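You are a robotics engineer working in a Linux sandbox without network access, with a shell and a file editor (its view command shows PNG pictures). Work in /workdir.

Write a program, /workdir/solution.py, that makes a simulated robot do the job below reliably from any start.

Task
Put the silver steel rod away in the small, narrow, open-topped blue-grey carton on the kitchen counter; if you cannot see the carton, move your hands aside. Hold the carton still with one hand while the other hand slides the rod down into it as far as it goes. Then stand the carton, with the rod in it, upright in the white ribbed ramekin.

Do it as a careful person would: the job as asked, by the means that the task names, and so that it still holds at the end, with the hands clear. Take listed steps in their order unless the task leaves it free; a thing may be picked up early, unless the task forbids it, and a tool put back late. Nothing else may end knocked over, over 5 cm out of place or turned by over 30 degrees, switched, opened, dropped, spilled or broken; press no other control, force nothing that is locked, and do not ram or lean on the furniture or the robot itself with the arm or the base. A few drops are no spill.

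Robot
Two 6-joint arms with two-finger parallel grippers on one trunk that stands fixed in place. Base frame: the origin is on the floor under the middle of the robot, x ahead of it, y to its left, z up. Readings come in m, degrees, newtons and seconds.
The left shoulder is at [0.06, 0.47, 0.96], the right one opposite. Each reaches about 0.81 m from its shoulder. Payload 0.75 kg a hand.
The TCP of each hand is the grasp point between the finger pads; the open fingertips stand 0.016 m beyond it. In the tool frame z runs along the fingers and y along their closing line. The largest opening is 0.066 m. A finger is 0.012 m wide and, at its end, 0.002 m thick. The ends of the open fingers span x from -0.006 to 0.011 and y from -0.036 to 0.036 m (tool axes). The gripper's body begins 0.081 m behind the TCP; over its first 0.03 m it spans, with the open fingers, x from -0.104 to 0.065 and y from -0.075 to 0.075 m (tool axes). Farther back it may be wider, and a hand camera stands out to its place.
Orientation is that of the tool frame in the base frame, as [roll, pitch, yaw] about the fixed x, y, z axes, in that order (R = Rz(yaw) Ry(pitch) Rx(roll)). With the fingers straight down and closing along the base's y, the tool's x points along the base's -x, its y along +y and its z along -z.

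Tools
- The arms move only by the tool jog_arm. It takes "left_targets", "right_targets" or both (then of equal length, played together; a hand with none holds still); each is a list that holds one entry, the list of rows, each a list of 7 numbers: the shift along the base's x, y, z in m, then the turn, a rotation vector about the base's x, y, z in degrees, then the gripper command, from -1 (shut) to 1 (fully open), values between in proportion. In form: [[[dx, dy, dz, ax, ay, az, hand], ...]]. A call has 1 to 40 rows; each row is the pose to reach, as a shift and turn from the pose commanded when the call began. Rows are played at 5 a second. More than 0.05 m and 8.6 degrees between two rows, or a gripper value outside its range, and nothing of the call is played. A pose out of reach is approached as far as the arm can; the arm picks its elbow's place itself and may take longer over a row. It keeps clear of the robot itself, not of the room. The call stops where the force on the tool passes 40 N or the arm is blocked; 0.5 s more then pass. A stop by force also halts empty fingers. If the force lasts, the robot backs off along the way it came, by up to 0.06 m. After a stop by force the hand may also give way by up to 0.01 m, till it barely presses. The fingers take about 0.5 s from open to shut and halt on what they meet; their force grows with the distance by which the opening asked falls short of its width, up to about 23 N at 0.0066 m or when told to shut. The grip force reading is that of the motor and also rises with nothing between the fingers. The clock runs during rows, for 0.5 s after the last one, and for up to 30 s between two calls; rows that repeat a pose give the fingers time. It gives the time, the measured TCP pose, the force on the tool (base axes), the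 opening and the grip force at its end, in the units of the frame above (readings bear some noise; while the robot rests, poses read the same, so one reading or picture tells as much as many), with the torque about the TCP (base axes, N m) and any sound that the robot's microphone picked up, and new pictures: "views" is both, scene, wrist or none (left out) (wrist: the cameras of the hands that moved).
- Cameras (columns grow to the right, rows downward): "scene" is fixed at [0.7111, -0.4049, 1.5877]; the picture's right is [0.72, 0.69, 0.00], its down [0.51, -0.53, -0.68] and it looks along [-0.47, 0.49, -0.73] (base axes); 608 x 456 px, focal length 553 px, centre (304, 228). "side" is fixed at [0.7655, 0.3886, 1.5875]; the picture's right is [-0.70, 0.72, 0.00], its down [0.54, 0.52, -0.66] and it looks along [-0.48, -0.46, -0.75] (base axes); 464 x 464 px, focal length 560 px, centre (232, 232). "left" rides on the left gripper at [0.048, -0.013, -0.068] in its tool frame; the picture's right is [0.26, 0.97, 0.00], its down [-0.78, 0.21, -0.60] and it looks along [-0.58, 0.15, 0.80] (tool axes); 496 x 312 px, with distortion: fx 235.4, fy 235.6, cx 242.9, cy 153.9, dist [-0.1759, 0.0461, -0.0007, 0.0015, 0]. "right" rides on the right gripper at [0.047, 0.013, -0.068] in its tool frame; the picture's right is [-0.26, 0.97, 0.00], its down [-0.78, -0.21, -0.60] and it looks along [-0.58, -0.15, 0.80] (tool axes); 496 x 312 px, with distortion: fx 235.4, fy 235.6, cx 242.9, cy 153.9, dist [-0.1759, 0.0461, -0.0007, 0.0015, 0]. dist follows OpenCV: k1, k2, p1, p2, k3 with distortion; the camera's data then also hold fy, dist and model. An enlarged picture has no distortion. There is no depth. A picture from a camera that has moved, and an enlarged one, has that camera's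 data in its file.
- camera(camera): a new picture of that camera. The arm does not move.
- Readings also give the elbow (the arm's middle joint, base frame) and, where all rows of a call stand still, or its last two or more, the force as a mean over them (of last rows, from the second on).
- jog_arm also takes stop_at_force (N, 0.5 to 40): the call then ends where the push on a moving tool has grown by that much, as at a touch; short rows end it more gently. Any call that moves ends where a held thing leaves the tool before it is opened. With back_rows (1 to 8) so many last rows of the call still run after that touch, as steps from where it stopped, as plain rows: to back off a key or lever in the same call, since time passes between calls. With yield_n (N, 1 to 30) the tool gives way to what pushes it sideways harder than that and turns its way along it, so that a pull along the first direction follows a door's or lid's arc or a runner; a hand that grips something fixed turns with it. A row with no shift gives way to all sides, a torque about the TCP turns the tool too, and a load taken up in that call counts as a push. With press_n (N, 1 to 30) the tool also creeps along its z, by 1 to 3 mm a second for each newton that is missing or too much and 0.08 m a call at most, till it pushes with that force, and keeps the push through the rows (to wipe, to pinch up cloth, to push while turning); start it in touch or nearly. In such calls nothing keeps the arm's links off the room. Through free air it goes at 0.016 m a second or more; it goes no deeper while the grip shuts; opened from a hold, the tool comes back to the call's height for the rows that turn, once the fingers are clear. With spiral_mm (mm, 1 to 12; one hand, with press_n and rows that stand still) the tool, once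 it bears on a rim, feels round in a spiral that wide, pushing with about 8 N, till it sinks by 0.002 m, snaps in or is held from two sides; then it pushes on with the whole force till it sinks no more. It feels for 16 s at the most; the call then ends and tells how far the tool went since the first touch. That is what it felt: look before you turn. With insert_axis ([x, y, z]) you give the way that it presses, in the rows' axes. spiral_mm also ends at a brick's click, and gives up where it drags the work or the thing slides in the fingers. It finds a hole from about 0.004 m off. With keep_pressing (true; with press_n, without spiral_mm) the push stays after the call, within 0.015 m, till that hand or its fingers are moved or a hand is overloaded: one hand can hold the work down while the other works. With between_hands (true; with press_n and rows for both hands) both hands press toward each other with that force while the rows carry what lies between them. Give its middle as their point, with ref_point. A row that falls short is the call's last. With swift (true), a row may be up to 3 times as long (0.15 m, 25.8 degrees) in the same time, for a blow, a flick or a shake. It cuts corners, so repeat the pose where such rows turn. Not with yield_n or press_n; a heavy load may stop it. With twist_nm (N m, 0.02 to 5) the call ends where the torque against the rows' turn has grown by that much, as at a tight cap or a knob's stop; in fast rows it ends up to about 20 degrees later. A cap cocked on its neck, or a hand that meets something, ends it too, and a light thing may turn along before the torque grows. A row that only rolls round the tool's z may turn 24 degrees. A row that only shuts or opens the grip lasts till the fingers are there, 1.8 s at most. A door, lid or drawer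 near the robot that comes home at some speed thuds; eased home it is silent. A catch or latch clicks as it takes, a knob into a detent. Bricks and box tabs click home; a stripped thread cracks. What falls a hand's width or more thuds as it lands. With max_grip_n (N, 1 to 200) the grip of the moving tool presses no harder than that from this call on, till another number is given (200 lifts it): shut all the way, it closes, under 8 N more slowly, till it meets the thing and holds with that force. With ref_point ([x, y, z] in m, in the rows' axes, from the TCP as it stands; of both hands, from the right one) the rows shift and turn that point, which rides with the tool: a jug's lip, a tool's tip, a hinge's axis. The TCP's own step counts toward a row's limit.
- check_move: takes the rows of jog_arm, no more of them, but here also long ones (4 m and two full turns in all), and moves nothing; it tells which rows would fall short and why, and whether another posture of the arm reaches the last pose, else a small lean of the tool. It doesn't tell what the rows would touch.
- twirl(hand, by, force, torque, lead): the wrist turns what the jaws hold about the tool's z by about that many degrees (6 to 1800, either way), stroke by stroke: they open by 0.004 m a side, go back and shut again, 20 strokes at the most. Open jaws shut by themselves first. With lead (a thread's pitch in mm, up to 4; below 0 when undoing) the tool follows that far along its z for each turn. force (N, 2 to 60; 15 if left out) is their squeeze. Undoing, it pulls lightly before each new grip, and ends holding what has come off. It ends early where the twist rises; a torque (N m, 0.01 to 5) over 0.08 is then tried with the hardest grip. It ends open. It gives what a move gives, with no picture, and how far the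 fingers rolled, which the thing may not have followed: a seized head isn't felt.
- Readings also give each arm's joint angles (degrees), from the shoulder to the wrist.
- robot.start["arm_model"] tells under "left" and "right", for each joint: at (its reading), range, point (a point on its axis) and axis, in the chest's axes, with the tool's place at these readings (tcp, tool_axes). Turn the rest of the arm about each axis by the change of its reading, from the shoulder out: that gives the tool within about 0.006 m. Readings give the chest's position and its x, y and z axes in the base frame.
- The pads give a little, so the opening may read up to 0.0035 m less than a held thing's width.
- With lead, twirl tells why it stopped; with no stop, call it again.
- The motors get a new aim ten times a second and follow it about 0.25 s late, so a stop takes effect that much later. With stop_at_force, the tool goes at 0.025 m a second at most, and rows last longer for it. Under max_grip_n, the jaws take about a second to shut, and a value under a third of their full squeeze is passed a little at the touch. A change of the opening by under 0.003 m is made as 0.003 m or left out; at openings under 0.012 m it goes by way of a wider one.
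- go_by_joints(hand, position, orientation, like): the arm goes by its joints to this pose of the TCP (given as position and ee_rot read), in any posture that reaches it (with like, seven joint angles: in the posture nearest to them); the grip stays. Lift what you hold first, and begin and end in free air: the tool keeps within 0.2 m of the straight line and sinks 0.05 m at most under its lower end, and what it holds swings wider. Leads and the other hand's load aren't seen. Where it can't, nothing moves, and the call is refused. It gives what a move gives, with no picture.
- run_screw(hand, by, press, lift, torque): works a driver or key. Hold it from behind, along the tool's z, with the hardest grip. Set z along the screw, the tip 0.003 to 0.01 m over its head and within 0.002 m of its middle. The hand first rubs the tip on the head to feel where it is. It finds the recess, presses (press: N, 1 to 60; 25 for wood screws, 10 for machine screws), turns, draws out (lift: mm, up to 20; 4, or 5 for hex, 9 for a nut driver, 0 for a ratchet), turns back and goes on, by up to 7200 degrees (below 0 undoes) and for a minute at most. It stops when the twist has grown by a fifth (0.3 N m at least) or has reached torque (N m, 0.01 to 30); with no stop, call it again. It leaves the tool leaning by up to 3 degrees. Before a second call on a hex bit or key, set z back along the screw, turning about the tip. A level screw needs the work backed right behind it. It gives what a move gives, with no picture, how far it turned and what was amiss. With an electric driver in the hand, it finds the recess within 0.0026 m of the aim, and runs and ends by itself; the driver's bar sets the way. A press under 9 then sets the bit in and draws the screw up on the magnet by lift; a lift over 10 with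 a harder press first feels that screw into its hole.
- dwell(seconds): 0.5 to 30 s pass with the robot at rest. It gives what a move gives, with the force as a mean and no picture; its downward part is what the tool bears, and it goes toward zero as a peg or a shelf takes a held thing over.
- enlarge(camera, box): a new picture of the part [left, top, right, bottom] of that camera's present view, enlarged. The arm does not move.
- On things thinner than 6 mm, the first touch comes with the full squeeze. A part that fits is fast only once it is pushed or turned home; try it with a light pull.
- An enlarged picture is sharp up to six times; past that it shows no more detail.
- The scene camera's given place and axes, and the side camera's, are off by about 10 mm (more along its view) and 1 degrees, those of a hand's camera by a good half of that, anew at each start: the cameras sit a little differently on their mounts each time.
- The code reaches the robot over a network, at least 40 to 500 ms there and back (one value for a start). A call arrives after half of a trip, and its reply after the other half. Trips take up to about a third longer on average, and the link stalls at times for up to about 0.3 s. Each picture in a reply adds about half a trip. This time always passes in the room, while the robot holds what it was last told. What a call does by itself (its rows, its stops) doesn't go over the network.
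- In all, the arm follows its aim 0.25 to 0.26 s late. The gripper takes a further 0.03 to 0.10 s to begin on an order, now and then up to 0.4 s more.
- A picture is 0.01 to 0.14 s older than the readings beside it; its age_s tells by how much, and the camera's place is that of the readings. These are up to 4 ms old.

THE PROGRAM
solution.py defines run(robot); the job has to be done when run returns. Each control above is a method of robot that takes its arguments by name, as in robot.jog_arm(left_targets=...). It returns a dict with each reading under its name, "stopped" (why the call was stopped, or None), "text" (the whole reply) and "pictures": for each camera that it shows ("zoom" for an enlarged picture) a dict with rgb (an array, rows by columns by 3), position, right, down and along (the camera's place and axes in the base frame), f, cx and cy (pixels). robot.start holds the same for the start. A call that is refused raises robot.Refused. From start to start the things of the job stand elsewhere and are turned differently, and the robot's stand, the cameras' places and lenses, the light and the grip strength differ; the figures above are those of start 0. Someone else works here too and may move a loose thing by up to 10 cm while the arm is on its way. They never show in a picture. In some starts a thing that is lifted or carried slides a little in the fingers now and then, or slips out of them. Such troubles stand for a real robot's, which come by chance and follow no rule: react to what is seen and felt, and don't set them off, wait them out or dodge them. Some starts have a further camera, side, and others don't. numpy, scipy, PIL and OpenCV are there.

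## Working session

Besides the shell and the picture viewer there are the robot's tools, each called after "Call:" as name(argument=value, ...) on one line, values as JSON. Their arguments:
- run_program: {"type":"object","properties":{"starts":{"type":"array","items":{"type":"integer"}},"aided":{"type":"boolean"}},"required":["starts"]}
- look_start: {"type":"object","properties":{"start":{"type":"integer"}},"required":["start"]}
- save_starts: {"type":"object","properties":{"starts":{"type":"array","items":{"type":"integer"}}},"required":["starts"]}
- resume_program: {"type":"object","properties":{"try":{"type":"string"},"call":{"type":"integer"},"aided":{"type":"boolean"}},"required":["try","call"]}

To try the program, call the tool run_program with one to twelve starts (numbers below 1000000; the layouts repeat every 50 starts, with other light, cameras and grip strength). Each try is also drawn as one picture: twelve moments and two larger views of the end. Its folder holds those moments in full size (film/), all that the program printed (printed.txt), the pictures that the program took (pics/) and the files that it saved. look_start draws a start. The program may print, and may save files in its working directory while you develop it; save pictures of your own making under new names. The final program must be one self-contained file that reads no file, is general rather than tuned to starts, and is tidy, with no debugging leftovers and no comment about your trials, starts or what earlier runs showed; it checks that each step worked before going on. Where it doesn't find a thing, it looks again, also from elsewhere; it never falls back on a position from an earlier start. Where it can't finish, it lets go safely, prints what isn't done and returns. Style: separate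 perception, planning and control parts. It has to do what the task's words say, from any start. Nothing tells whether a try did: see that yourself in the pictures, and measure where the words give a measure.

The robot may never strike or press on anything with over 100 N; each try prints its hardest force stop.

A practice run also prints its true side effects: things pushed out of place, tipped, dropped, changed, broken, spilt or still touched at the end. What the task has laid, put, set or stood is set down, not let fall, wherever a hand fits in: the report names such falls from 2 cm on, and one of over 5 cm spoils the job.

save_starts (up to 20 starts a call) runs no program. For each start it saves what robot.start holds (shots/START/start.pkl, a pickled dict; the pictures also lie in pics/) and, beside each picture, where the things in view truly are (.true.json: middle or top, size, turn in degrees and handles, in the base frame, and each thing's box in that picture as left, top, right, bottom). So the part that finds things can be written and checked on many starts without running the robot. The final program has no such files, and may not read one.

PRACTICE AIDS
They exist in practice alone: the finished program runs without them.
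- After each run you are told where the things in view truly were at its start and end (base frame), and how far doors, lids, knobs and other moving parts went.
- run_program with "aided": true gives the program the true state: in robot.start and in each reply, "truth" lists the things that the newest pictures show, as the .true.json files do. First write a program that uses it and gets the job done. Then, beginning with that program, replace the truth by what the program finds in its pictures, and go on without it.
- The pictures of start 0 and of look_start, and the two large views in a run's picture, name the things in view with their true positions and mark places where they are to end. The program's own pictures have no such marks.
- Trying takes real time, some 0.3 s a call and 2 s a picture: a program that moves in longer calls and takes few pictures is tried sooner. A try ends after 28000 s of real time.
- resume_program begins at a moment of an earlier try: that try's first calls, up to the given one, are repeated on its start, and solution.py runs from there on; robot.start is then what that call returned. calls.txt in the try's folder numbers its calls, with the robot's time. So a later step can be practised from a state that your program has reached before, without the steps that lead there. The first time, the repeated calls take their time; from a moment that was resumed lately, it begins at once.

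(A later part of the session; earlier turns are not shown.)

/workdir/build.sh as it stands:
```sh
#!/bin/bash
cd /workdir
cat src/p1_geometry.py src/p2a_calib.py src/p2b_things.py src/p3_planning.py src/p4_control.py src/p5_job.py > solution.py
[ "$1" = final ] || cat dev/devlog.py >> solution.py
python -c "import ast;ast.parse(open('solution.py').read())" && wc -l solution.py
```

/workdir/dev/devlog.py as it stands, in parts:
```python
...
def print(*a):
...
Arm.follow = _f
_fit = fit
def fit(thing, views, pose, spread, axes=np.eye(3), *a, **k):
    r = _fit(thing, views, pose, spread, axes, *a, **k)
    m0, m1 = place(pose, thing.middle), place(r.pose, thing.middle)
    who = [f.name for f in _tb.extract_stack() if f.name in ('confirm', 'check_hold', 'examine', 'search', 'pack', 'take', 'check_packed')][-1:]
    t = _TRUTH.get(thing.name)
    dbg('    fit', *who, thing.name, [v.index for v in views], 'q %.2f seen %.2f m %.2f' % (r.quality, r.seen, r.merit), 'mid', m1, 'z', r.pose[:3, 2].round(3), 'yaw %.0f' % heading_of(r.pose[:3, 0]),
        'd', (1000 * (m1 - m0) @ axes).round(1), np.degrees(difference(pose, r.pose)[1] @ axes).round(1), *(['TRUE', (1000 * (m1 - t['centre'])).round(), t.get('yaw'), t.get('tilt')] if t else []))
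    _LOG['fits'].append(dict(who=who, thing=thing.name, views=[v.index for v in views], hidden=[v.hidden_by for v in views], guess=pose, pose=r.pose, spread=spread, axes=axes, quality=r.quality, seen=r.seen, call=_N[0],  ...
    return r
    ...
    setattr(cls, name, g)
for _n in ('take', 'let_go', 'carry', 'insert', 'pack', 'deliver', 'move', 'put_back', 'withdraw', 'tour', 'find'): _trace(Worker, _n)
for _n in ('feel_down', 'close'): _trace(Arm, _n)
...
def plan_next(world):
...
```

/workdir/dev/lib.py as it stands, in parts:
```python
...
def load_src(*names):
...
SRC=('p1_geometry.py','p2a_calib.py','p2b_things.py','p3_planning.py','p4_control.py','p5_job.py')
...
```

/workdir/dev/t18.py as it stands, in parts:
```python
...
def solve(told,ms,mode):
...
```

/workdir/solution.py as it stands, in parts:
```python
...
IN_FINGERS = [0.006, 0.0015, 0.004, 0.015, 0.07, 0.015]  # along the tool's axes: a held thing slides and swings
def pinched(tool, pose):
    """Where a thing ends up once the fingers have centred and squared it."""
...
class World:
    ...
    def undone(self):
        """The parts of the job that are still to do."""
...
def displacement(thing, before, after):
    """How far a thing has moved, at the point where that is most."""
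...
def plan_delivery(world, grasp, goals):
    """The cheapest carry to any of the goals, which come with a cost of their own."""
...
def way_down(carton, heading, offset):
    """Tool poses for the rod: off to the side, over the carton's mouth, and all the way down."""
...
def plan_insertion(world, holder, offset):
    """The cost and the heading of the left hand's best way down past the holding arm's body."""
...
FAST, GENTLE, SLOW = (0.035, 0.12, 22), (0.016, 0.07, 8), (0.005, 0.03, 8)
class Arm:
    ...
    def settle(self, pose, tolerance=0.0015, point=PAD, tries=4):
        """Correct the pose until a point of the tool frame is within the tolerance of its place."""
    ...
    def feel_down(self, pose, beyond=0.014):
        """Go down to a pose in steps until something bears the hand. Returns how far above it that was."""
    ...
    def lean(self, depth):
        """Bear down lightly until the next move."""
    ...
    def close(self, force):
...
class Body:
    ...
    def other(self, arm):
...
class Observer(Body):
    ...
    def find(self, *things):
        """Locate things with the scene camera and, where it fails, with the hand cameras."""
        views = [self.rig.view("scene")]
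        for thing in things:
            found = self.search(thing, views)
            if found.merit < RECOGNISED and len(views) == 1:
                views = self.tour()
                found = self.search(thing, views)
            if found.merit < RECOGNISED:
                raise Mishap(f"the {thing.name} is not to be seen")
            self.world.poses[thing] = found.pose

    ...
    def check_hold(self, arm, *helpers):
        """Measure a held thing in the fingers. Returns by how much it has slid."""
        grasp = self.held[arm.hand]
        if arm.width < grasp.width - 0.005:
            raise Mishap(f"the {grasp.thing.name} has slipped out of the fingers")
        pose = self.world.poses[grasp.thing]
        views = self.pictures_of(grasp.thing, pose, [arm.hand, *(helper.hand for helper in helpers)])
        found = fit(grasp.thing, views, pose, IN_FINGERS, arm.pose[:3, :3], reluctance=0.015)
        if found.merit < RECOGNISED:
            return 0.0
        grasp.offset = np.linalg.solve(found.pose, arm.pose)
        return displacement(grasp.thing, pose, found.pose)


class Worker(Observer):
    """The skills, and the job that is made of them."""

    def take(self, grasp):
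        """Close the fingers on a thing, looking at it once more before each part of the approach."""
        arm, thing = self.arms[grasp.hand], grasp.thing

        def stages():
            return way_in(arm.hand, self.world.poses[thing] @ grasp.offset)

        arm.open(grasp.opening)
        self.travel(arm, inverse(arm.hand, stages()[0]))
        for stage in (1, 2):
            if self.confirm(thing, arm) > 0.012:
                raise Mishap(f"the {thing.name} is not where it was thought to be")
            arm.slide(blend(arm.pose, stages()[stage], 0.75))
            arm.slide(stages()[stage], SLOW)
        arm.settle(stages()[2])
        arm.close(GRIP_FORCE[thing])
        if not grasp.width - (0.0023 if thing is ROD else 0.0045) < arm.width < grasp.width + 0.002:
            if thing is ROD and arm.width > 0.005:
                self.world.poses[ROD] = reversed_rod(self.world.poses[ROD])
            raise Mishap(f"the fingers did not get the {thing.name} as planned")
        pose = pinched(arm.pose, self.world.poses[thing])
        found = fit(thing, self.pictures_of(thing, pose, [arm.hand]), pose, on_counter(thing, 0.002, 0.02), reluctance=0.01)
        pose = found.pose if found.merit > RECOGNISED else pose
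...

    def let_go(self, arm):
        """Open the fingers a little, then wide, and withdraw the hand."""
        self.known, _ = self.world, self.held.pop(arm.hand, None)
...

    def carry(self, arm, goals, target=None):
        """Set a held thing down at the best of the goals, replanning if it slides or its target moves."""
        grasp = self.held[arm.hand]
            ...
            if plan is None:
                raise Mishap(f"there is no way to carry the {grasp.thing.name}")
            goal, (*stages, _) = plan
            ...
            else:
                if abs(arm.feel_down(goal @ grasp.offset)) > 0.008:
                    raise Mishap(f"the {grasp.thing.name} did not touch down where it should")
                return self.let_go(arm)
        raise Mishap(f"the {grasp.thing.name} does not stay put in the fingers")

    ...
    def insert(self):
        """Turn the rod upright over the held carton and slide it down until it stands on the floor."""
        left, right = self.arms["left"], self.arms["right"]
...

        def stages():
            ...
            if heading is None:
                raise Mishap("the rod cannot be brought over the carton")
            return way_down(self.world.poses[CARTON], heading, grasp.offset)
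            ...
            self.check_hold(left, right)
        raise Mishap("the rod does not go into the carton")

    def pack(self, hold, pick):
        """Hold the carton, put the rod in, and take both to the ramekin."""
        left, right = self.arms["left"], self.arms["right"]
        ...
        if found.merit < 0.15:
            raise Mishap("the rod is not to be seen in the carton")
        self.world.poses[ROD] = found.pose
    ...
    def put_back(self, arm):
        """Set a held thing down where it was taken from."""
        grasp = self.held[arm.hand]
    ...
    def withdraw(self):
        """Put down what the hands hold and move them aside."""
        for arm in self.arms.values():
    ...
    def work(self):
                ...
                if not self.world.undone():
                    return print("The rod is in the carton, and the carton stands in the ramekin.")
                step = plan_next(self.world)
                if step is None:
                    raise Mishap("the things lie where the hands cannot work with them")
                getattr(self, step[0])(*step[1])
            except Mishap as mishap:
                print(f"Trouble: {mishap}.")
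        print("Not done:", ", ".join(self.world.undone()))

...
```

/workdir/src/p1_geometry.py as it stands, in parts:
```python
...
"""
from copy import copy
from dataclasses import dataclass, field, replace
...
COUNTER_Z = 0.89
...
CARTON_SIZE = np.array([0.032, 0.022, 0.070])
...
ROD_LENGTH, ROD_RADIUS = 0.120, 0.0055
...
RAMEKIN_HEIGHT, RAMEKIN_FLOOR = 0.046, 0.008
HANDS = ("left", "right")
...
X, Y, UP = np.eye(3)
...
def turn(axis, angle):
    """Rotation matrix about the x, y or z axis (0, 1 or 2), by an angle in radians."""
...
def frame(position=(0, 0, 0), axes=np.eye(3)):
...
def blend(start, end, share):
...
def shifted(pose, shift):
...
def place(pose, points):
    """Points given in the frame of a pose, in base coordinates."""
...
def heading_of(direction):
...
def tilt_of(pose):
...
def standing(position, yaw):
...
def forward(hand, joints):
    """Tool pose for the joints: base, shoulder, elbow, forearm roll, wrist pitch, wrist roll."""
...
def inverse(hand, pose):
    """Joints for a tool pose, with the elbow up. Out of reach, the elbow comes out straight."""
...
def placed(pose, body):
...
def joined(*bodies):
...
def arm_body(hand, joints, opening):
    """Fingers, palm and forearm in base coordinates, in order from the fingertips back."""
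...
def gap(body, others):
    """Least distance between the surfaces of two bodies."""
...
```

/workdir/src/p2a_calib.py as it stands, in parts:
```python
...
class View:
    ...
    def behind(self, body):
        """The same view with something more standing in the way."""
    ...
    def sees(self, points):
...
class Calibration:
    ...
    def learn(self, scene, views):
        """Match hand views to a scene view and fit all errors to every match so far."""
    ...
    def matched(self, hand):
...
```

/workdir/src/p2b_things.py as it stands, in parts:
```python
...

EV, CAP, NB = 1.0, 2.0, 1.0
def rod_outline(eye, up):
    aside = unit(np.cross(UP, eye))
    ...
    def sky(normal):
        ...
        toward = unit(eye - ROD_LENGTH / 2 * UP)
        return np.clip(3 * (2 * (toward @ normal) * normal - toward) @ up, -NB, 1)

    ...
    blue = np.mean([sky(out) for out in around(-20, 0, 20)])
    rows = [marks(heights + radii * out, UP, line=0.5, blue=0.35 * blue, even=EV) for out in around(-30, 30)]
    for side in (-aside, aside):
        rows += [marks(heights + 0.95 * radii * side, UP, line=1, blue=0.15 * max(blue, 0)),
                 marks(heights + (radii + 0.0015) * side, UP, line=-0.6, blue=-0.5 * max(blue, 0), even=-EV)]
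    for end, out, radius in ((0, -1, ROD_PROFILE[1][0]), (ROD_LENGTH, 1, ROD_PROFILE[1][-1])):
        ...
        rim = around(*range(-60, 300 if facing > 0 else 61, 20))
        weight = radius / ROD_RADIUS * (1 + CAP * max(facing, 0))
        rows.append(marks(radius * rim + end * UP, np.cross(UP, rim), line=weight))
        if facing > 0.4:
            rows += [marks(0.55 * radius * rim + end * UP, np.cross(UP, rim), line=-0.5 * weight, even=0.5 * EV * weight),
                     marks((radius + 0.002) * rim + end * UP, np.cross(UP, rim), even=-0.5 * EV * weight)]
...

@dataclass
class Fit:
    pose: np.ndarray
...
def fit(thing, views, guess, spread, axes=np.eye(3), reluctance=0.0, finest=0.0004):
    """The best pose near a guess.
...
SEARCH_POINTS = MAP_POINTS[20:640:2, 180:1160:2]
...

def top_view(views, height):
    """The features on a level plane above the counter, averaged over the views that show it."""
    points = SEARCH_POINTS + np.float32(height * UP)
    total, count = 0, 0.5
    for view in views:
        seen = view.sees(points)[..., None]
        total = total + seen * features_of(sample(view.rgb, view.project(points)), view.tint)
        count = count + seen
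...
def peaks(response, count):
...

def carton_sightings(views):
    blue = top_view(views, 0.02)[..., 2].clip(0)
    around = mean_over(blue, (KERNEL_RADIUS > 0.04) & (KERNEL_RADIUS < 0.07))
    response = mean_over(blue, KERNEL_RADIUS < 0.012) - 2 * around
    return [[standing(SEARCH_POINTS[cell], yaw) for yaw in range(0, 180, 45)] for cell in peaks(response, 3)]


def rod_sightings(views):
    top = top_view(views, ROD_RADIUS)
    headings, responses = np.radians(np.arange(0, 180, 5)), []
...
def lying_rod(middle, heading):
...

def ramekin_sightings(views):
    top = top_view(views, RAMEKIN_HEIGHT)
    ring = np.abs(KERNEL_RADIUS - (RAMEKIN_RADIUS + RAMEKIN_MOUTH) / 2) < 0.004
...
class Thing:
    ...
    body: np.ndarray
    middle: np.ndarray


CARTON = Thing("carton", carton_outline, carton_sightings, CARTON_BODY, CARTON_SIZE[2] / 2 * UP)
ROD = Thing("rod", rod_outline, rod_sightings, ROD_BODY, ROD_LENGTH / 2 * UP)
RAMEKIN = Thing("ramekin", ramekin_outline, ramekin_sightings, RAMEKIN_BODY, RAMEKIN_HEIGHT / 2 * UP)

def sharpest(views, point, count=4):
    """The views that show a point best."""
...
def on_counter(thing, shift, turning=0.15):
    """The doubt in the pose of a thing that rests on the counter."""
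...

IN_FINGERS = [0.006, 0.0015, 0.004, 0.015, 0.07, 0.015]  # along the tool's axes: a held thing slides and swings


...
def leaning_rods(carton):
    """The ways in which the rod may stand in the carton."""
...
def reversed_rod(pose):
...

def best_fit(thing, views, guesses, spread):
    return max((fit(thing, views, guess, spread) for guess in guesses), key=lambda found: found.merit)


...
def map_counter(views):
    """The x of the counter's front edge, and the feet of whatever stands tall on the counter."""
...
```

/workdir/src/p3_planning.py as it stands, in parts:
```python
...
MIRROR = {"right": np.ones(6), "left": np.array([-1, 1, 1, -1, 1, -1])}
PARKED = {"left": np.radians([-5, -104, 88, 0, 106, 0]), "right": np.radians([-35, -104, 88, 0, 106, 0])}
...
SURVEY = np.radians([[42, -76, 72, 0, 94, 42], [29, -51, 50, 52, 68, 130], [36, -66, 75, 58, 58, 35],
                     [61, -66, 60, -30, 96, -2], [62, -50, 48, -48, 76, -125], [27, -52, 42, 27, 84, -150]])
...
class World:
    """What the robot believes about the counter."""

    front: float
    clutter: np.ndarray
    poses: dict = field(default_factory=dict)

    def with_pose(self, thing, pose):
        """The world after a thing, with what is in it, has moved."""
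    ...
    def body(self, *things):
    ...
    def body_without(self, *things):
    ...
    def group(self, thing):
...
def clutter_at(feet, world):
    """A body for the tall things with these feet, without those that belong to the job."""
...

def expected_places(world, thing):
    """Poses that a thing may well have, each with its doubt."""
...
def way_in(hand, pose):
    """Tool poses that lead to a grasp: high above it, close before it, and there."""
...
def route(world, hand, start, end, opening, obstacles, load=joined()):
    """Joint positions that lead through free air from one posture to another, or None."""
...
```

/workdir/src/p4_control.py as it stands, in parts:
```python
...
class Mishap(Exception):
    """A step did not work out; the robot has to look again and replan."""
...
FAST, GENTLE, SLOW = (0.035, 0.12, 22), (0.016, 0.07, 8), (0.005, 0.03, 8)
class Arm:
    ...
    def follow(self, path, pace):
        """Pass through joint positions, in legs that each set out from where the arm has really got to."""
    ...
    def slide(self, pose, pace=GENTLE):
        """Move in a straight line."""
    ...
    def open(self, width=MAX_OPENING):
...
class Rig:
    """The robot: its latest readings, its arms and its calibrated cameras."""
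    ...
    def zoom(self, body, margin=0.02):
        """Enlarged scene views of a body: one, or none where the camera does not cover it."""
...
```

```bash
cd /workdir; python - <<'E'
import re
p='src/p2b_things.py'; s=open(p).read()
s=s.replace("EV, CAP, NB = 1.0, 2.0, 1.0\n","")
s=s.replace("@ up, -NB, 1)","@ up, -1, 1)").replace("even=EV)","even=1)").replace("even=-EV)","even=-1)")
s=s.replace("(1 + CAP * max(facing, 0))","(1 + 2 * max(facing, 0))").replace("0.5 * EV * weight","0.5 * weight")
s=s.replace('''def top_view(views, height):
    """The features on a level plane above the counter, averaged over the views that show it."""
    points = SEARCH_POINTS + np.float32(height * UP)
    total, count = 0, 0.5
    for view in views:
        seen = view.sees(points)[..., None]
''','''def top_view(views, front, height):
    """The features on a level plane above the counter, averaged over the views that show it."""
    points = SEARCH_POINTS + np.float32(height * UP)
    total, count = 0, 0.5
    for view in views:
        seen = (view.sees(points) & (points[..., 0] > front))[..., None]
''')
s=s.replace('''def carton_sightings(views):
    blue = top_view(views, 0.02)[..., 2].clip(0)''','''def carton_sightings(views, front):
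    blue = top_view(views, front, 0.02)[..., 2].clip(0)''')
s=s.replace('''    return [[standing(SEARCH_POINTS[cell], yaw) for yaw in range(0, 180, 45)] for cell in peaks(response, 3)]
''','''    return [resting_cartons(SEARCH_POINTS[cell]) for cell in peaks(response, 3)]


def resting_cartons(point):
    """Poses of the carton at a point of the counter: upright, and lying on either side."""
    poses = [standing(point, yaw) for yaw in range(0, 180, 45)]
    for side, yaw in product((0, 1), range(0, 360, 45)):
        lying = frame(axes=turn(1, np.pi / 2) @ turn(2, side * np.pi / 2)) @ frame(-CARTON.middle)
        poses.append(standing(point + CARTON_SIZE[side] / 2 * UP, yaw) @ lying)
    return poses
''')
s=s.replace('''def rod_sightings(views):
    top = top_view(views, ROD_RADIUS)''','''def rod_sightings(views, front):
    top = top_view(views, front, ROD_RADIUS)''')
s=s.replace('''def ramekin_sightings(views):
    top = top_view(views, RAMEKIN_HEIGHT)''','''def ramekin_sightings(views, front):
    top = top_view(views, front, RAMEKIN_HEIGHT)''')
s=s.replace('''    middle: np.ndarray

''','''    middle: np.ndarray
    least_merit: float  # of a fit that counts as the thing

''')
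s=s.replace("CARTON_BODY, CARTON_SIZE[2] / 2 * UP)","CARTON_BODY, CARTON_SIZE[2] / 2 * UP, 0.25)").replace("ROD_BODY, ROD_LENGTH / 2 * UP)","ROD_BODY, ROD_LENGTH / 2 * UP, 0.29)").replace("RAMEKIN_BODY, RAMEKIN_HEIGHT / 2 * UP)","RAMEKIN_BODY, RAMEKIN_HEIGHT / 2 * UP, 0.2)")
s=s.replace('''IN_FINGERS = [0.006, 0.0015, 0.004, 0.015, 0.07, 0.015]  # along the tool's axes: a held thing slides and swings
''','''IN_FINGERS = np.array([0.006, 0.0015, 0.004, 0.015, 0.07, 0.015])  # along the tool's axes: a thing slides and swings
IN_CARTON = [0.0015, 0.0015, 0.001, 0.025, 0.025, 0]  # along the carton's axes
''')
s=s.replace('''def best_fit(thing, views, guesses, spread):
    return max((fit(thing, views, guess, spread) for guess in guesses), key=lambda found: found.merit)
''','''def best_fit(thing, views, guesses, *doubt):
    return max((fit(thing, views, guess, *doubt) for guess in guesses), key=lambda found: found.merit)
''')
open(p,'w').write(s)

p='src/p3_planning.py'; s=open(p).read()
a=s.index("def expected_places"); b=s.index("@dataclass\nclass Grasp")
s=s[:a]+'''def at_rest(world, thing):
    """The pose that a thing takes when it is left where it was last known to be."""
    pose = world.poses[thing]
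    if thing is ROD:
        return lying_rod(place(pose, ROD.middle), np.radians(heading_of(pose[:3, 2])))
    if thing is CARTON and tilt_of(pose) < 30:
        return standing([*pose[:2, 3], COUNTER_Z + RAMEKIN_FLOOR * world.carton_in_ramekin], heading_of(pose[:3, 0]))
    return pose


'''+s[b:]
s=s.replace('''    front: float
    clutter: np.ndarray
''','''    front: float = 0.0  # x of its front edge
    clutter: np.ndarray = field(default_factory=joined)
''')
open(p,'w').write(s)
E
cat > src/p5_job.py <<'E'
# ======================================================================================
# Control: looking, handling and the job
# ======================================================================================

GRIP_FORCE = {CARTON: 14, ROD: 200}
ATTEMPTS = 12


class Body:
    """Moves the arms through free air, among the things it knows and with what it holds."""

    def __init__(self, robot):
        self.rig = Rig(robot)
        self.arms = self.rig.arms
        self.held = {}  # the grasp of each hand that holds something
        self.known = World()

    @property
    def world(self):
        for hand, grasp in self.held.items():
            self.known = self.known.with_pose(grasp.thing, self.arms[hand].pose @ np.linalg.inv(grasp.offset))
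        return self.known

    def holds(self, arm):
        return arm.hand in self.held and arm.width > self.held[arm.hand].width - 0.005

    def travel(self, arm, joints):
        world = self.world
        carried = world.group(self.held[arm.hand].thing) if arm.hand in self.held else ()
        obstacles = joined(world.body_without(*carried), *(other.body for other in self.arms.values() if other != arm))
        load = placed(np.linalg.inv(arm.pose), world.body(*carried))
        path = route(world, arm.hand, arm.joints, joints, arm.width, obstacles, load)
        if path is None:
            raise Mishap(f"the {arm.hand} arm has no free way")
        arm.follow(path, GENTLE if carried else FAST)

    def park(self, arm):
        """Draw an empty hand back from whatever is near it and put it aside."""
        if np.abs(arm.joints - PARKED[arm.hand]).max() < 0.1:
            return
        if gap(arm.body, self.world.body_without()) < 0.025 or arm.pose[2, 3] < COUNTER_Z + 0.07:
            high, near, _ = way_in(arm.hand, arm.pose)
            arm.slide(near)
            arm.slide(high)
        self.travel(arm, PARKED[arm.hand])

    def tour(self):
        """A scene view and, unless something is held, views of the counter from both hands."""
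        views = []
        for arm in () if self.held else self.arms.values():
            postures = SURVEY * MIRROR[arm.hand]
            for joints in postures:
                arm.follow([joints], FAST)
                views.append(self.rig.view(arm.hand))
            arm.follow([postures[0], PARKED[arm.hand]], FAST)
        return [self.rig.view("scene"), *views]


class Observer(Body):
    """Keeps what is known about the things up to date."""

    surveyed = False

    def survey(self):
        """Calibrate cameras and arms against each other, map the counter and find the things."""
        views = self.tour()
        self.rig.calibration.learn(views[0], views[1:])
        if min(self.rig.calibration.matched(hand) for hand in HANDS) < 4:
            raise Mishap("too few pictures of the counter could be matched")
        self.known.front, feet = map_counter(views)
        self.find(RAMEKIN, CARTON, ROD)
        self.known.clutter, self.surveyed = clutter_at(feet, self.known), True

    def pictures_of(self, thing, pose, hands=(), earlier=()):
        """Close views of a place, in which the other things hide what lies behind them."""
        earlier = sharpest([view for view in earlier if view.name in HANDS], place(pose, thing.middle), 3)
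        views = [*earlier, *self.rig.zoom(placed(pose, thing.body)), *(self.rig.view(hand) for hand in hands)]
        return [view.behind(self.world.body_without(thing)) for view in views]

    def rod_in_carton(self, hands=(), earlier=()):
        """The rod's pose if it is seen to stick out of the carton, or None."""
        carton = self.world.poses[CARTON]
        guesses = leaning_rods(carton)
        views = self.pictures_of(ROD, guesses[len(guesses) // 2], hands, earlier)
        found = best_fit(ROD, views, guesses, IN_CARTON, carton[:3, :3], 0.004)
        return found.pose if found.merit > 0.55 * ROD.least_merit else None

    def search(self, thing, views):
        """A thing's pose, looked for where it is expected and then wherever the views show its like, or None."""
        def examine(pose, shift):
            guesses = [pose, reversed_rod(pose)] if thing is ROD else [pose]
            return best_fit(thing, self.pictures_of(thing, pose, earlier=views), guesses, on_counter(thing, shift))

        if thing is ROD and self.rod_offered and (pose := self.rod_in_carton(earlier=views)) is not None:
            return pose
        if thing in self.world.poses:
            found = examine(at_rest(self.world, thing), 0.008)
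            if found.merit > 1.15 * thing.least_merit:
                return found.pose
        spread = on_counter(thing, 0.016, 0.4) if thing is CARTON else on_counter(thing, 0.005, 0.05)
        rough = [best_fit(thing, sharpest(views, place(guesses[0], thing.middle)), guesses, spread)
                 for guesses in thing.sightings(views, self.world.front)]
        for found in sorted(rough, key=lambda found: -found.merit)[:2]:
            ...

E
python - <<'E'
import sys; sys.path.insert(0,'/workdir/dev')
from lib import *
S=load_src(*SRC[:5])
for q in S.SURVEY:
    b=S.arm_body('right',q,0.066); print((b[:,2]-b[:,3]).min().round(3), S.forward('right',q)[:3,3])
P=[S.PARKED['right'],*S.SURVEY,S.SURVEY[0]]
for a,b in zip(P,P[1:]):
    print(min((lambda B:(B[:,2]-B[:,3]).min())(S.arm_body('right',q,.066)) for q in np.linspace(a,b,20)).round(3),end=' ')
print(S.forward('left',S.PARKED['left'])[:3,3],S.forward('right',S.PARKED['right'])[:3,3])
E
```

```text
1.063 [ 0.337 -0.22   1.078]
1.058 [ 0.487 -0.066  1.09 ]
1.05 [ 0.389 -0.053  1.087]
1.066 [ 0.351 -0.151  1.097]
1.056 [ 0.445 -0.053  1.077]
1.05 [ 0.496 -0.147  1.082]
1.063 1.048 1.05 1.014 1.056 1.023 1.05 [0.274 0.451 1.14 ] [ 0.236 -0.593  1.14 ]
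```

```bash
cd /workdir; cat > src/p5_job.py <<'E'
# ======================================================================================
# Control: looking, handling and the job
# ======================================================================================

GRIP_FORCE = {CARTON: 14, ROD: 200}
ATTEMPTS = 12


class Body:
    """Moves the arms through free air, among the things it knows and with what it holds."""

    def __init__(self, robot):
        self.rig = Rig(robot)
        self.arms = self.rig.arms
        self.held = {}  # the grasp of each hand that holds something
        self.known = World()

    @property
    def world(self):
        for hand, grasp in self.held.items():
            self.known = self.known.with_pose(grasp.thing, self.arms[hand].pose @ np.linalg.inv(grasp.offset))
        return self.known

    def holds(self, arm):
        return arm.hand in self.held and arm.width > self.held[arm.hand].width - 0.005

    def travel(self, arm, joints):
        world = self.world
        carried = world.group(self.held[arm.hand].thing) if arm.hand in self.held else ()
        obstacles = joined(world.body_without(*carried), *(other.body for other in self.arms.values() if other != arm))
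        load = placed(np.linalg.inv(arm.pose), world.body(*carried))
        path = route(world, arm.hand, arm.joints, joints, arm.width, obstacles, load)
        if path is None:
            raise Mishap(f"the {arm.hand} arm has no free way")
        arm.follow(path, GENTLE if carried else FAST)

    def park(self, arm):
        """Draw an empty hand back from whatever is near it and put it aside."""
        if np.abs(arm.joints - PARKED[arm.hand]).max() < 0.1:
            return
        if gap(arm.body, self.world.body_without()) < 0.025 or arm.pose[2, 3] < COUNTER_Z + 0.07:
            high, near, _ = way_in(arm.hand, arm.pose)
            arm.slide(near)
            arm.slide(high)
        self.travel(arm, PARKED[arm.hand])

    def tour(self):
        """A scene view and, unless something is held, views of the counter from both hands."""
        views = []
        for arm in () if self.held else self.arms.values():
            for joints in SURVEY * MIRROR[arm.hand]:
                self.travel(arm, joints)
                views.append(self.rig.view(arm.hand))
            self.travel(arm, SURVEY[0] * MIRROR[arm.hand])
            self.travel(arm, PARKED[arm.hand])
        return [self.rig.view("scene"), *views]


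class Observer(Body):
    """Keeps what is known about the things up to date."""

    surveyed = False
    rod_offered = False  # whether the rod has been over the carton's mouth since it was last taken

    def survey(self):
        """Calibrate cameras and arms against each other, map the counter and find the things."""
        views = self.tour()
        self.rig.calibration.learn(views[0], views[1:])
        if min(self.rig.calibration.matched(hand) for hand in HANDS) < 4:
            raise Mishap("too few pictures of the counter could be matched")
        self.known.front, feet = map_counter(views)
        self.find(RAMEKIN, CARTON, ROD)
        self.known.clutter, self.surveyed = clutter_at(feet, self.known), True

    def pictures_of(self, thing, pose, hands=(), earlier=()):
        """Close views of a place, in which the other things hide what lies behind them."""
        earlier = sharpest([view for view in earlier if view.name in HANDS], place(pose, thing.middle), 3)
        views = [*earlier, *self.rig.zoom(placed(pose, thing.body)), *(self.rig.view(hand) for hand in hands)]
        return [view.behind(self.world.body_without(thing)) for view in views]

    def rod_in_carton(self, hands=(), earlier=()):
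        """The rod's pose if it is seen to stick out of the carton, or None."""
        carton = self.world.poses[CARTON]
        guesses = leaning_rods(carton)
        views = self.pictures_of(ROD, guesses[len(guesses) // 2], hands, earlier)
        found = best_fit(ROD, views, guesses, IN_CARTON, carton[:3, :3], 0.004)
        return found.pose if found.merit > 0.55 * ROD.least_merit else None

    def search(self, thing, views):
        """A thing's pose, looked for where it is expected and then wherever the views show its like, or None."""
        def examine(pose, shift):
            guesses = [pose, reversed_rod(pose)] if thing is ROD else [pose]
            return best_fit(thing, self.pictures_of(thing, pose, earlier=views), guesses, on_counter(thing, shift))

        if thing is ROD and self.rod_offered and (pose := self.rod_in_carton(earlier=views)) is not None:
            return pose
        fits = [examine(at_rest(self.world, thing), 0.008)] if thing in self.world.poses else []
        if not fits or fits[0].merit < 1.2 * thing.least_merit:
            spread = on_counter(thing, 0.016, 0.4) if thing is CARTON else on_counter(thing, 0.005, 0.05)
            rough = [best_fit(thing, sharpest(views, place(guesses[0], thing.middle)), guesses, spread)
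                     for guesses in thing.sightings(views, self.world.front)]
            fits += [examine(found.pose, 0.004) for found in sorted(rough, key=lambda found: -found.merit)[:2]]
        fits = [found for found in fits if found.merit > thing.least_merit]
        return max(fits, key=lambda found: found.merit).pose if fits else None

    def find(self, *things):
        """Locate things with the scene camera and, where it fails, with the hand cameras."""
        views = [self.rig.view("scene")]
        for thing in things:
            pose = self.search(thing, views)
            if pose is None and len(views) == 1:
                views = self.tour()
                pose = self.search(thing, views)
            if pose is None:
                raise Mishap(f"the {thing.name} is not to be seen")
            self.world.poses[thing] = pose

    def shift_of(self, thing, arm):
        """Look at a resting thing from close by. Returns how far it is from its known place, as far as can be seen."""
        pose = self.world.poses[thing]
        views = self.pictures_of(thing, pose, [arm.hand])
        found = fit(thing, views, pose, on_counter(thing, 0.006, 0.08))
        if found.merit < thing.least_merit:
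            return np.inf if found.seen > 0.3 and found.quality < thing.least_merit else 0.0
        if thing is ROD:
            other_way = fit(ROD, views, reversed_rod(found.pose), on_counter(ROD, 0.003, 0.02))
            found = other_way if other_way.merit > found.merit + 0.03 else found
        self.known = self.world.with_pose(thing, found.pose)
        return displacement(thing, pose, found.pose)

    def slip_in(self, arm, *helpers):
        """Measure a held thing in the fingers. Returns by how much it has slid."""
        grasp = self.held[arm.hand]
        if not self.holds(arm):
            raise Mishap(f"the {grasp.thing.name} has slipped out of the fingers")
        pose = self.world.poses[grasp.thing]
        views = self.pictures_of(grasp.thing, pose, [arm.hand, *(helper.hand for helper in helpers)])
        for doubt in (IN_FINGERS, 3 * IN_FINGERS):
            found = fit(grasp.thing, views, pose, doubt, arm.pose[:3, :3], reluctance=0.015)
            if found.merit > grasp.thing.least_merit:
                grasp.offset = np.linalg.solve(found.pose, arm.pose)
                return displacement(grasp.thing, pose, found.pose)
        return 0.0


class Worker(Observer):
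    """The skills, and the job that is made of them."""

    def take(self, grasp):
        """Close the fingers on a thing, looking at it once more before each part of the approach."""
        arm, thing = self.arms[grasp.hand], grasp.thing

        def stages():
            return way_in(arm.hand, self.world.poses[thing] @ grasp.offset)

        arm.open(grasp.opening)
        self.travel(arm, inverse(arm.hand, stages()[0]))
        for stage in (1, 2):
            if self.shift_of(thing, arm) > 0.012:
                raise Mishap(f"the {thing.name} is not where it was seen before")
            arm.slide(blend(arm.pose, stages()[stage], 0.75))
            arm.slide(stages()[stage], SLOW)
        arm.settle(stages()[2])
        arm.close(GRIP_FORCE[thing])
        if not grasp.width - (0.0023 if thing is ROD else 0.0045) < arm.width < grasp.width + 0.002:
            raise Mishap(f"the fingers did not get the {thing.name} as planned")
        pose = pinched(arm.pose, self.world.poses[thing])
        views = self.pictures_of(thing, pose, [arm.hand])
        found = fit(thing, views, pose, on_counter(thing, 0.002, 0.02), reluctance=0.01)
        pose = found.pose if found.merit > thing.least_merit else pose
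        self.held[arm.hand] = replace(grasp, offset=np.linalg.solve(pose, arm.pose), origin=pose)
        self.rod_offered = self.rod_offered and thing is not ROD

    def let_go(self, arm):
        """Open the fingers a little, then wide, and withdraw the hand."""
        world = self.world
        if arm.hand in self.held and not self.holds(arm):
            thing = self.held[arm.hand].thing
            self.known = world.with_pose(thing, at_rest(world, thing))
        self.held.pop(arm.hand, None)
        if arm.grip == -1:
            width = arm.width
            arm.open(width + 0.008)
            arm.open(width + 0.028)
        self.park(arm)

    def carry(self, arm, goals, target=None):
        """Set a held thing down at the best of the goals, replanning if it slides or its target moves."""
        grasp = self.held[arm.hand]
        for _ in range(6):
            if target and self.shift_of(target, arm) == np.inf:
                self.find(target)
            plan = plan_delivery(self.world, grasp, goals(self.world))[1]
            if plan is None:
                raise Mishap(f"there is no way to carry the {grasp.thing.name}")
            goal, (*stages, _) = plan
            for stage in stages:
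                arm.slide(stage)
                if self.slip_in(arm) > 0.005 or (target and self.shift_of(target, arm) > 0.006):
                    break
            else:
                if abs(arm.feel_down(goal @ grasp.offset)) > 0.007:
                    raise Mishap(f"the {grasp.thing.name} did not touch down where it should")
                return self.let_go(arm)
        raise Mishap(f"the {grasp.thing.name} does not stay put in the fingers")

    def insert(self):
        """Turn the rod upright over the held carton and slide it down until it stands on the floor."""
        left, right = self.arms["left"], self.arms["right"]
        grasp = self.held["left"]

        def stages():
            heading = plan_insertion(self.world, right.body, grasp.offset)[1]
            if heading is None:
                raise Mishap("the rod cannot be brought over the carton")
            return way_down(self.world.poses[CARTON], heading, grasp.offset)

        left.slide(shifted(left.pose, 0.03 * UP))
        self.slip_in(left)
        self.rod_offered = True
        self.travel(left, inverse("left", stages()[0]))
        self.slip_in(right)
        self.slip_in(left, right)
        for aside in ([0, 0, 0], [0, 0, 0], 0.003 * Y, -0.003 * Y, 0.006 * X, -0.006 * X):
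            for _ in range(3):
                _, over, home = (shifted(pose, self.world.poses[CARTON][:3, :3] @ aside) for pose in stages())
                left.slide(over, SLOW)
                left.settle(over, point=place(np.linalg.inv(grasp.offset), ROD_LENGTH * UP))
                if self.slip_in(left, right) < 0.003:
                    break
            if left.feel_down(home) < 0.006:
                return
            left.slide(over, SLOW)
            self.slip_in(left, right)
        raise Mishap("the rod does not go into the carton")

    def pack(self, hold, pick):
        """Hold the carton, put the rod in, and take both to the ramekin."""
        left, right = self.arms["left"], self.arms["right"]
        self.take(hold)
        right.lean(0.005)
        self.take(pick)
        self.insert()
        self.let_go(left)
        pose = self.rod_in_carton(["right"])
        if pose is None:
            raise Mishap("the rod is not to be seen in the carton")
        self.world.poses[ROD] = pose
        self.carry(right, ramekin_goals, RAMEKIN)

    def deliver(self, grasp):
        self.take(grasp)
        self.carry(self.arms[grasp.hand], ramekin_goals, RAMEKIN)

    def move(self, grasp, goals):
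        self.take(grasp)
        self.carry(self.arms[grasp.hand], lambda world: goals)

    def put_back(self, arm):
        """Set a held thing down where it was taken from."""
        grasp = self.held[arm.hand]
        down = grasp.origin @ grasp.offset
        if displacement(grasp.thing, grasp.origin, self.world.poses[grasp.thing]) > 0.01:
            arm.slide(shifted(arm.pose, max(0.0, COUNTER_Z + 0.1 - arm.pose[2, 3]) * UP))
            self.travel(arm, inverse(arm.hand, shifted(down, 0.03 * UP)))
            arm.feel_down(down)

    def put_down(self, arm):
        """Set a held thing down on whatever is under it."""
        body = self.world.body(self.held[arm.hand].thing)
        arm.feel_down(shifted(arm.pose, (COUNTER_Z - (body[:, 2] - body[:, 3]).min()) * UP))

    def withdraw(self):
        """Put down what the hands hold and move them aside."""
        for arm in self.arms.values():
            for way in (self.put_back, self.put_down):
                with suppress(Mishap):
                    if self.holds(arm):
                        way(arm)
                    break
            self.let_go(arm)

    def advance(self):
        """Look at the counter and take the next step. Returns False when the job is seen to be done."""
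        self.withdraw()
        if self.surveyed:
            self.find(RAMEKIN, CARTON, ROD)
        else:
            self.survey()
        if not self.world.undone():
            return False
        step = plan_next(self.world)
        if step is None:
            raise Mishap("the things lie where the hands cannot work with them")
        skill, arguments = step
        getattr(self, skill)(*arguments)
        return True


def run(robot):
    worker = Worker(robot)
    for _ in range(ATTEMPTS):
        try:
            if not worker.advance():
                return print("The rod is in the carton, and the carton stands in the ramekin.")
        except Mishap as mishap:
            print(f"Trouble: {mishap}.")
    with suppress(Mishap):
        worker.withdraw()
    print("Not done:", ", ".join(worker.world.undone()) or "the result could not be confirmed")
E
sed -i 's/^from copy import copy/from contextlib import suppress\nfrom copy import copy/' src/p1_geometry.py
sed -i "s/('confirm', 'check_hold', 'examine', 'search', 'pack', 'take', 'check_packed')/('shift_of', 'slip_in', 'examine', 'search', 'rod_in_carton', 'take')/; s/'put_back', 'withdraw'/'put_back', 'put_down', 'withdraw'/" dev/devlog.py
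python - <<'E'
p='/workdir/dev/devlog.py'; s=open(p).read()
s=s.replace('''_fit = fit
def fit(thing, views, pose, spread, axes=np.eye(3), *a, **k):
    r = _fit(thing, views, pose, spread, axes, *a, **k)
''','''_fit = fit
def best_fit(thing, views, guesses, spread, axes=np.eye(3), *a):
    r, g = max(((_fit(thing, views, g, spread, axes, *a), g) for g in guesses), key=lambda x: x[0].merit)
    return _logfit(r, thing, views, g, spread, axes)
def fit(thing, views, pose, spread, axes=np.eye(3), *a, **k):
    return _logfit(_fit(thing, views, pose, spread, axes, *a, **k), thing, views, pose, spread, axes)
def _logfit(r, thing, views, pose, spread, axes):
''')
open(p,'w').write(s)
E
./build.sh; python -m pyflakes solution.py 2>/dev/null | head
```

```text
1657 solution.py
```

Call:
run_program(starts=[5,6,7,8,9,10,11,12], aided=true)

```text
start 5: the program ran to its end; ended at 381 s after 168 calls; force stops 0; side effects: none; picture: runs/014_start5/film.png
truly, at the start (base frame, m): eyelet setter middle [0.39, 0.25, 0.895], turned -90.0 degrees; open eyelet setter carton middle [0.49, 0.258, 0.925], turned -25.0 degrees; eyelet setters carton top [0.49, 0.258, 0.894], turned -25.0 degrees; ramekin middle [0.452, -0.161, 0.913], turned -126.0 degrees; tea towel middle [0.568, -0.7, 0.893], its own corners [[0.454, -0.867, 0.891], [0.459, -0.865, 0.893], [0.458, -0.858, 0.894], [0.458, -0.854, 0.896]], 27% lying open
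truly, at the end (base frame, m): eyelet setter middle [0.45, -0.17, 0.962], turned 153.0 degrees; open eyelet setter carton middle [0.45, -0.163, 0.933], turned -109.0 degrees; eyelet setters carton top [0.45, -0.163, 0.902], turned -109.0 degrees; ramekin middle [0.452, -0.161, 0.913], turned -126.0 degrees; tea towel middle [0.568, -0.7, 0.893], its own corners [[0.454, -0.867, 0.891], [0.459, -0.865, 0.893], [0.458, -0.858, 0.894], [0.458, -0.854, 0.896]], 27% lying open
379 s: The rod is in the carton, and the carton stands in the ramekin.

start 6: the program ran to its end; ended at 379 s after 177 calls; force stops 0; side effects: none; picture: runs/014_start6/film.png
truly, at the start (base frame, m): eyelet setter middle [0.39, 0.25, 0.895], turned -90.0 degrees; open eyelet setter carton middle [0.624, 0.135, 0.925], turned 93.0 degrees; eyelet setters carton top [0.624, 0.135, 0.894], turned 93.0 degrees; ramekin middle [0.495, -0.17, 0.913], turned -144.0 degrees
truly, at the end (base frame, m): eyelet setter middle [0.498, -0.162, 0.962], turned 149.0 degrees; open eyelet setter carton middle [0.496, -0.17, 0.933], turned 61.0 degrees; eyelet setters carton top [0.496, -0.17, 0.902], turned 61.0 degrees; ramekin middle [0.495, -0.17, 0.913], turned -144.0 degrees; tea towel middle [0.568, -0.7, 0.893], its own corners [[0.454, -0.867, 0.891], [0.459, -0.865, 0.893], [0.458, -0.858, 0.894], [0.458, -0.854, 0.896]], 27% lying open
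truly, parts that move: left beige cupboard door turns from 0 (shut) to 100 (open) degrees: 0 at the start, 0 to 0 on the way, 0 at the end
378 s: The rod is in the carton, and the carton stands in the ramekin.

start 7: the program ran to its end; ended at 501 s after 216 calls; force stops 0; side effects: none; picture: runs/014_start7/film.png
truly, at the start (base frame, m): eyelet setter middle [0.39, 0.25, 0.895], turned -90.0 degrees; open eyelet setter carton middle [0.575, 0.121, 0.925], turned -73.0 degrees; eyelet setters carton top [0.575, 0.121, 0.894], turned -73.0 degrees; ramekin middle [0.562, -0.094, 0.913], turned -58.0 degrees
truly, at the end (base frame, m): eyelet setter middle [0.564, -0.087, 0.962], turned -43.0 degrees; open eyelet setter carton middle [0.562, -0.094, 0.933], turned -120.0 degrees; eyelet setters carton top [0.562, -0.094, 0.902], turned -120.0 degrees; ramekin middle [0.562, -0.094, 0.913], turned -58.0 degrees; tea towel middle [0.568, -0.7, 0.893], its own corners [[0.454, -0.867, 0.891], [0.459, -0.865, 0.893], [0.458, -0.858, 0.894], [0.458, -0.854, 0.896]], 27% lying open
252 s: Trouble: the rod is not where it was seen before.
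498 s: The rod is in the carton, and the carton stands in the ramekin.

start 8: the program ran to its end; ended at 393 s after 170 calls; force stops 0; side effects: none; picture: runs/014_start8/film.png
truly, at the start (base frame, m): eyelet setter middle [0.34, 0.2, 0.895], turned -90.0 degrees; open eyelet setter carton middle [0.496, 0.213, 0.925], turned 136.0 degrees; eyelet setters carton top [0.496, 0.213, 0.894], turned 136.0 degrees; ramekin middle [0.34, -0.21, 0.913], turned 2.0 degrees; glue bottle middle [0.65, -0.4, 0.977], turned -90.0 degrees; tea towel middle [0.518, -0.75, 0.893], its own corners [[0.404, -0.917, 0.891], [0.409, -0.915, 0.893], [0.408, -0.908, 0.894], [0.408, -0.904, 0.896]], 27% lying open
truly, at the end (base frame, m): eyelet setter middle [0.341, -0.205, 0.962], turned 166.0 degrees; open eyelet setter carton middle [0.338, -0.211, 0.933], turned 84.0 degrees; eyelet setters carton top [0.338, -0.211, 0.902], turned 84.0 degrees; ramekin middle [0.34, -0.21, 0.913], turned 2.0 degrees; tea towel middle [0.518, -0.75, 0.893], its own corners [[0.404, -0.917, 0.891], [0.409, -0.915, 0.893], [0.408, -0.908, 0.894], [0.408, -0.904, 0.896]], 27% lying open
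truly, parts that move: left beige cupboard door turns from 0 (shut) to 100 (open) degrees: 0 at the start, 0 to 0 on the way, 0 at the end
390 s: The rod is in the carton, and the carton stands in the ramekin.

start 9: the program ran to its end; ended at 694 s after 364 calls; force stops 5, the hardest at 40 N; side effects: none; picture: runs/014_start9/film.png
truly, at the start (base frame, m): eyelet setter middle [0.39, 0.25, 0.895], turned -90.0 degrees; open eyelet setter carton middle [0.557, 0.118, 0.925], turned -46.0 degrees; eyelet setters carton top [0.557, 0.118, 0.894], turned -46.0 degrees; ramekin middle [0.536, -0.056, 0.913], turned -84.0 degrees
truly, at the end (base frame, m): eyelet setter middle [0.531, -0.051, 0.961], turned 135.0 degrees; open eyelet setter carton middle [0.535, -0.057, 0.933], turned -72.0 degrees; eyelet setters carton top [0.535, -0.057, 0.902], turned -72.0 degrees; ramekin middle [0.536, -0.056, 0.913], turned -84.0 degrees; tea towel middle [0.568, -0.7, 0.893], its own corners [[0.454, -0.867, 0.891], [0.459, -0.865, 0.893], [0.458, -0.859, 0.894], [0.458, -0.854, 0.896]], 27% lying open
272 s: Trouble: the right arm was stopped: stopped in row 4 (right hand): the force on the tool passed its limit at 40 N (the readings are from after the stop); the commanded pose is now the measured one.
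347 s: Trouble: the left arm was stopped: stopped in row 6 (left hand): the force on the tool passed its limit at 40 N (the readings are from after the stop); the commanded pose is now the measured one.
425 s: Trouble: the left arm was stopped: stopped in row 7 (left hand): the force on the tool passed its limit at 40 N (the readings are from after the stop); the commanded pose is now the measured one.
505 s: Trouble: the left arm was stopped: stopped in row 4 (left hand): the force on the tool passed its limit at 40 N (the readings are from after the stop); the commanded pose is now the measured one.
582 s: Trouble: the left arm was stopped: stopped in row 7 (left hand): the force on the tool passed its limit at 40 N (the readings are from after the stop); the commanded pose is now the measured one.
692 s: The rod is in the carton, and the carton stands in the ramekin.

start 10: the program did not end by itself; ended at 157 s after 63 calls; force stops 0; side effects: eyelet setters carton is still touched; picture: runs/014_start10/film.png
truly, at the start (base frame, m): eyelet setter middle [0.39, 0.15, 0.895], turned -90.0 degrees; open eyelet setter carton middle [0.602, 0.044, 0.925], turned 22.0 degrees; eyelet setters carton top [0.602, 0.044, 0.894], turned 22.0 degrees; ramekin middle [0.363, -0.177, 0.913], turned 90.0 degrees
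truly, at the end (base frame, m): eyelet setter middle [0.39, 0.15, 0.895], turned -90.0 degrees; open eyelet setter carton middle [0.602, 0.045, 0.925], turned 23.0 degrees; eyelet setters carton top [0.602, 0.045, 0.894], turned 23.0 degrees; ramekin middle [0.363, -0.177, 0.913], turned 90.0 degrees

start 11: the program ran to its end; ended at 424 s after 181 calls; force stops 0; side effects: none; picture: runs/014_start11/film.png
truly, at the start (base frame, m): eyelet setter middle [0.34, 0.25, 0.895], turned -90.0 degrees; open eyelet setter carton middle [0.332, 0.063, 0.925], turned -102.0 degrees; eyelet setters carton top [0.332, 0.063, 0.894], turned -102.0 degrees; ramekin middle [0.563, -0.141, 0.913], turned -34.0 degrees
truly, at the end (base frame, m): eyelet setter middle [0.561, -0.147, 0.961], turned 135.0 degrees; open eyelet setter carton middle [0.562, -0.141, 0.933], turned -119.0 degrees; eyelet setters carton top [0.562, -0.141, 0.902], turned -119.0 degrees; ramekin middle [0.563, -0.141, 0.913], turned -34.0 degrees; tea towel middle [0.518, -0.7, 0.893], its own corners [[0.404, -0.867, 0.891], [0.409, -0.865, 0.893], [0.408, -0.859, 0.894], [0.408, -0.854, 0.896]], 27% lying open
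201 s: Trouble: the left arm was stopped: stopped in row 7 (left hand): the held thing left the tool; the commanded pose is now the measured one.
422 s: The rod is in the carton, and the carton stands in the ramekin.

start 12: the program did not end by itself; ended at 157 s after 63 calls; force stops 0; side effects: eyelet setters carton is still touched; picture: runs/014_start12/film.png
truly, at the start (base frame, m): eyelet setter middle [0.44, 0.2, 0.895], turned -90.0 degrees; open eyelet setter carton middle [0.654, 0.046, 0.925], turned 147.0 degrees; eyelet setters carton top [0.654, 0.046, 0.894], turned 147.0 degrees; ramekin middle [0.565, -0.272, 0.913], turned 69.0 degrees
truly, at the end (base frame, m): eyelet setter middle [0.44, 0.2, 0.895], turned -90.0 degrees; open eyelet setter carton middle [0.505, 0.038, 0.948], turned 79.0 degrees; eyelet setters carton top [0.505, 0.037, 0.917], turned 79.0 degrees; ramekin middle [0.565, -0.272, 0.913], turned 69.0 degrees
```

```bash
cd /workdir; free -m; ls runs/014_start10 runs/014_start12; cat runs/014_start10/printed.txt; tail -4 runs/014_start10/calls.txt | cut -c1-200; tail -5 runs/014_start10/dbg.txt | cut -c1-200; tail -5 runs/014_start12/dbg.txt | cut -c1-200; dmesg 2>/dev/null | tail -5; ps aux --sort=-rss | head -5 | cut -c1-200
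```

```text
               total        used        free      shared  buff/cache   available
Mem:            3984         365        3650          13         185        3619
Swap:              0           0           0
runs/014_start10:
calls.txt
dbg.txt
film
film.png
pics
printed.txt
solution.py

runs/014_start12:
calls.txt
dbg.txt
film
film.png
pics
printed.txt
solution.py
60 153.5 s jog_arm
61 153.7 s enlarge
62 154.0 s camera
63 156.5 s jog_arm
 148.3     fit shift_of rod [26, 27] q 0.45 seen 1.41 m 0.37 mid [0.3907 0.1503 0.8955] z [ 0.999 -0.036 -0.   ] yaw 178 d [-0.2  0.5  0. ] [ 0.   0.  -2.5] TRUE [1. 0. 0.] -90.0 90
 151.4   #59 left at [0.4196 0.1532 0.9609] miss [-0.7  1.4 -1.3] [-0.1 -0.1 -0.1] F [1.7, -1.6, -1.1] w 0.0391 q [-41. -53.  62.   0.  82. -42.]
 153.5   #60 left at [0.4233 0.15   0.953 ] miss [ 0.4 -0.   1. ] [-0.1 -0.3  0.1] F [-0.8, 0.7, -1.8] w 0.0391 q [-41. -52.  62.   0.  80. -42.]
 153.5     fit shift_of rod [28, 29] q 0.54 seen 1.03 m 0.42 mid [0.3909 0.1503 0.8955] z [-1.     0.012  0.   ] yaw 179 d [-0.   0.5  0. ] [ 0.  -0.  -1.1] TRUE [1. 0. 0.] -90.0 90
 153.5     fit shift_of rod [28, 29] q 0.39 seen 1.12 m 0.31 mid [0.3917 0.1504 0.8955] z [ 1.     0.031 -0.   ] yaw -178 d [0.8 0.1 0. ] [-0.  -0.   2.5] TRUE [2. 0. 0.] -90.0 90
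 138.6     fit take carton [24, 25] q 0.52 seen 1.49 m 0.43 mid [0.6474 0.0461 0.925 ] z [0.002 0.004 1.   ] yaw 148 d [-1.1 -1.2  0. ] [-0.  -0.   0.4] TRUE [-6.  1.  0.] 146.0 0
 138.6 > carry #54  left 
 141.2   #55 left at [0.6461 0.0501 0.9554] miss [ 1.   0.5 -6.5] [0.7 0.1 0. ] F [18.5, -13.1, 0.0] w 0.021 q [-37. -31.  40.   7.  26.  -8.]
 141.2     fit slip_in carton [26, 27] q 0.55 seen 1.47 m 0.46 mid [0.6481 0.0467 0.9337] z [ 0.009 -0.006  1.   ] yaw 147 d [ 0.6 -0.3  0.4] [ 0.5  0.2 -0. ] TRUE [-6.  2. -1.] 146.0 0
 156.6   #61 left at [0.501  0.044  0.9691] miss [-1.2  0.6  7.3] [-0.8  0.7  0. ] F [-6.6, 3.8, -2.7] w 0.021 q [-29. -36.  48. -58.  68.  89.]
USER       PID %CPU %MEM    VSZ   RSS TTY      STAT START   TIME COMMAND
root         1  0.4  0.3  65528 13336 ?        S<Ll 10:24   0:41 /process_api --firecracker-init --addr 0.0.0.0:2024 --max-ws-buffer-size 32768 --block-local-connections --log-vsock-port 5002 --contro
agent    18240  0.0  0.1   7112  4228 ?        R    13:12   0:00 ps aux --sort=-rss
agent    18242  0.0  0.0   7696  3412 ?        S    13:12   0:00 cut -c1-200
```

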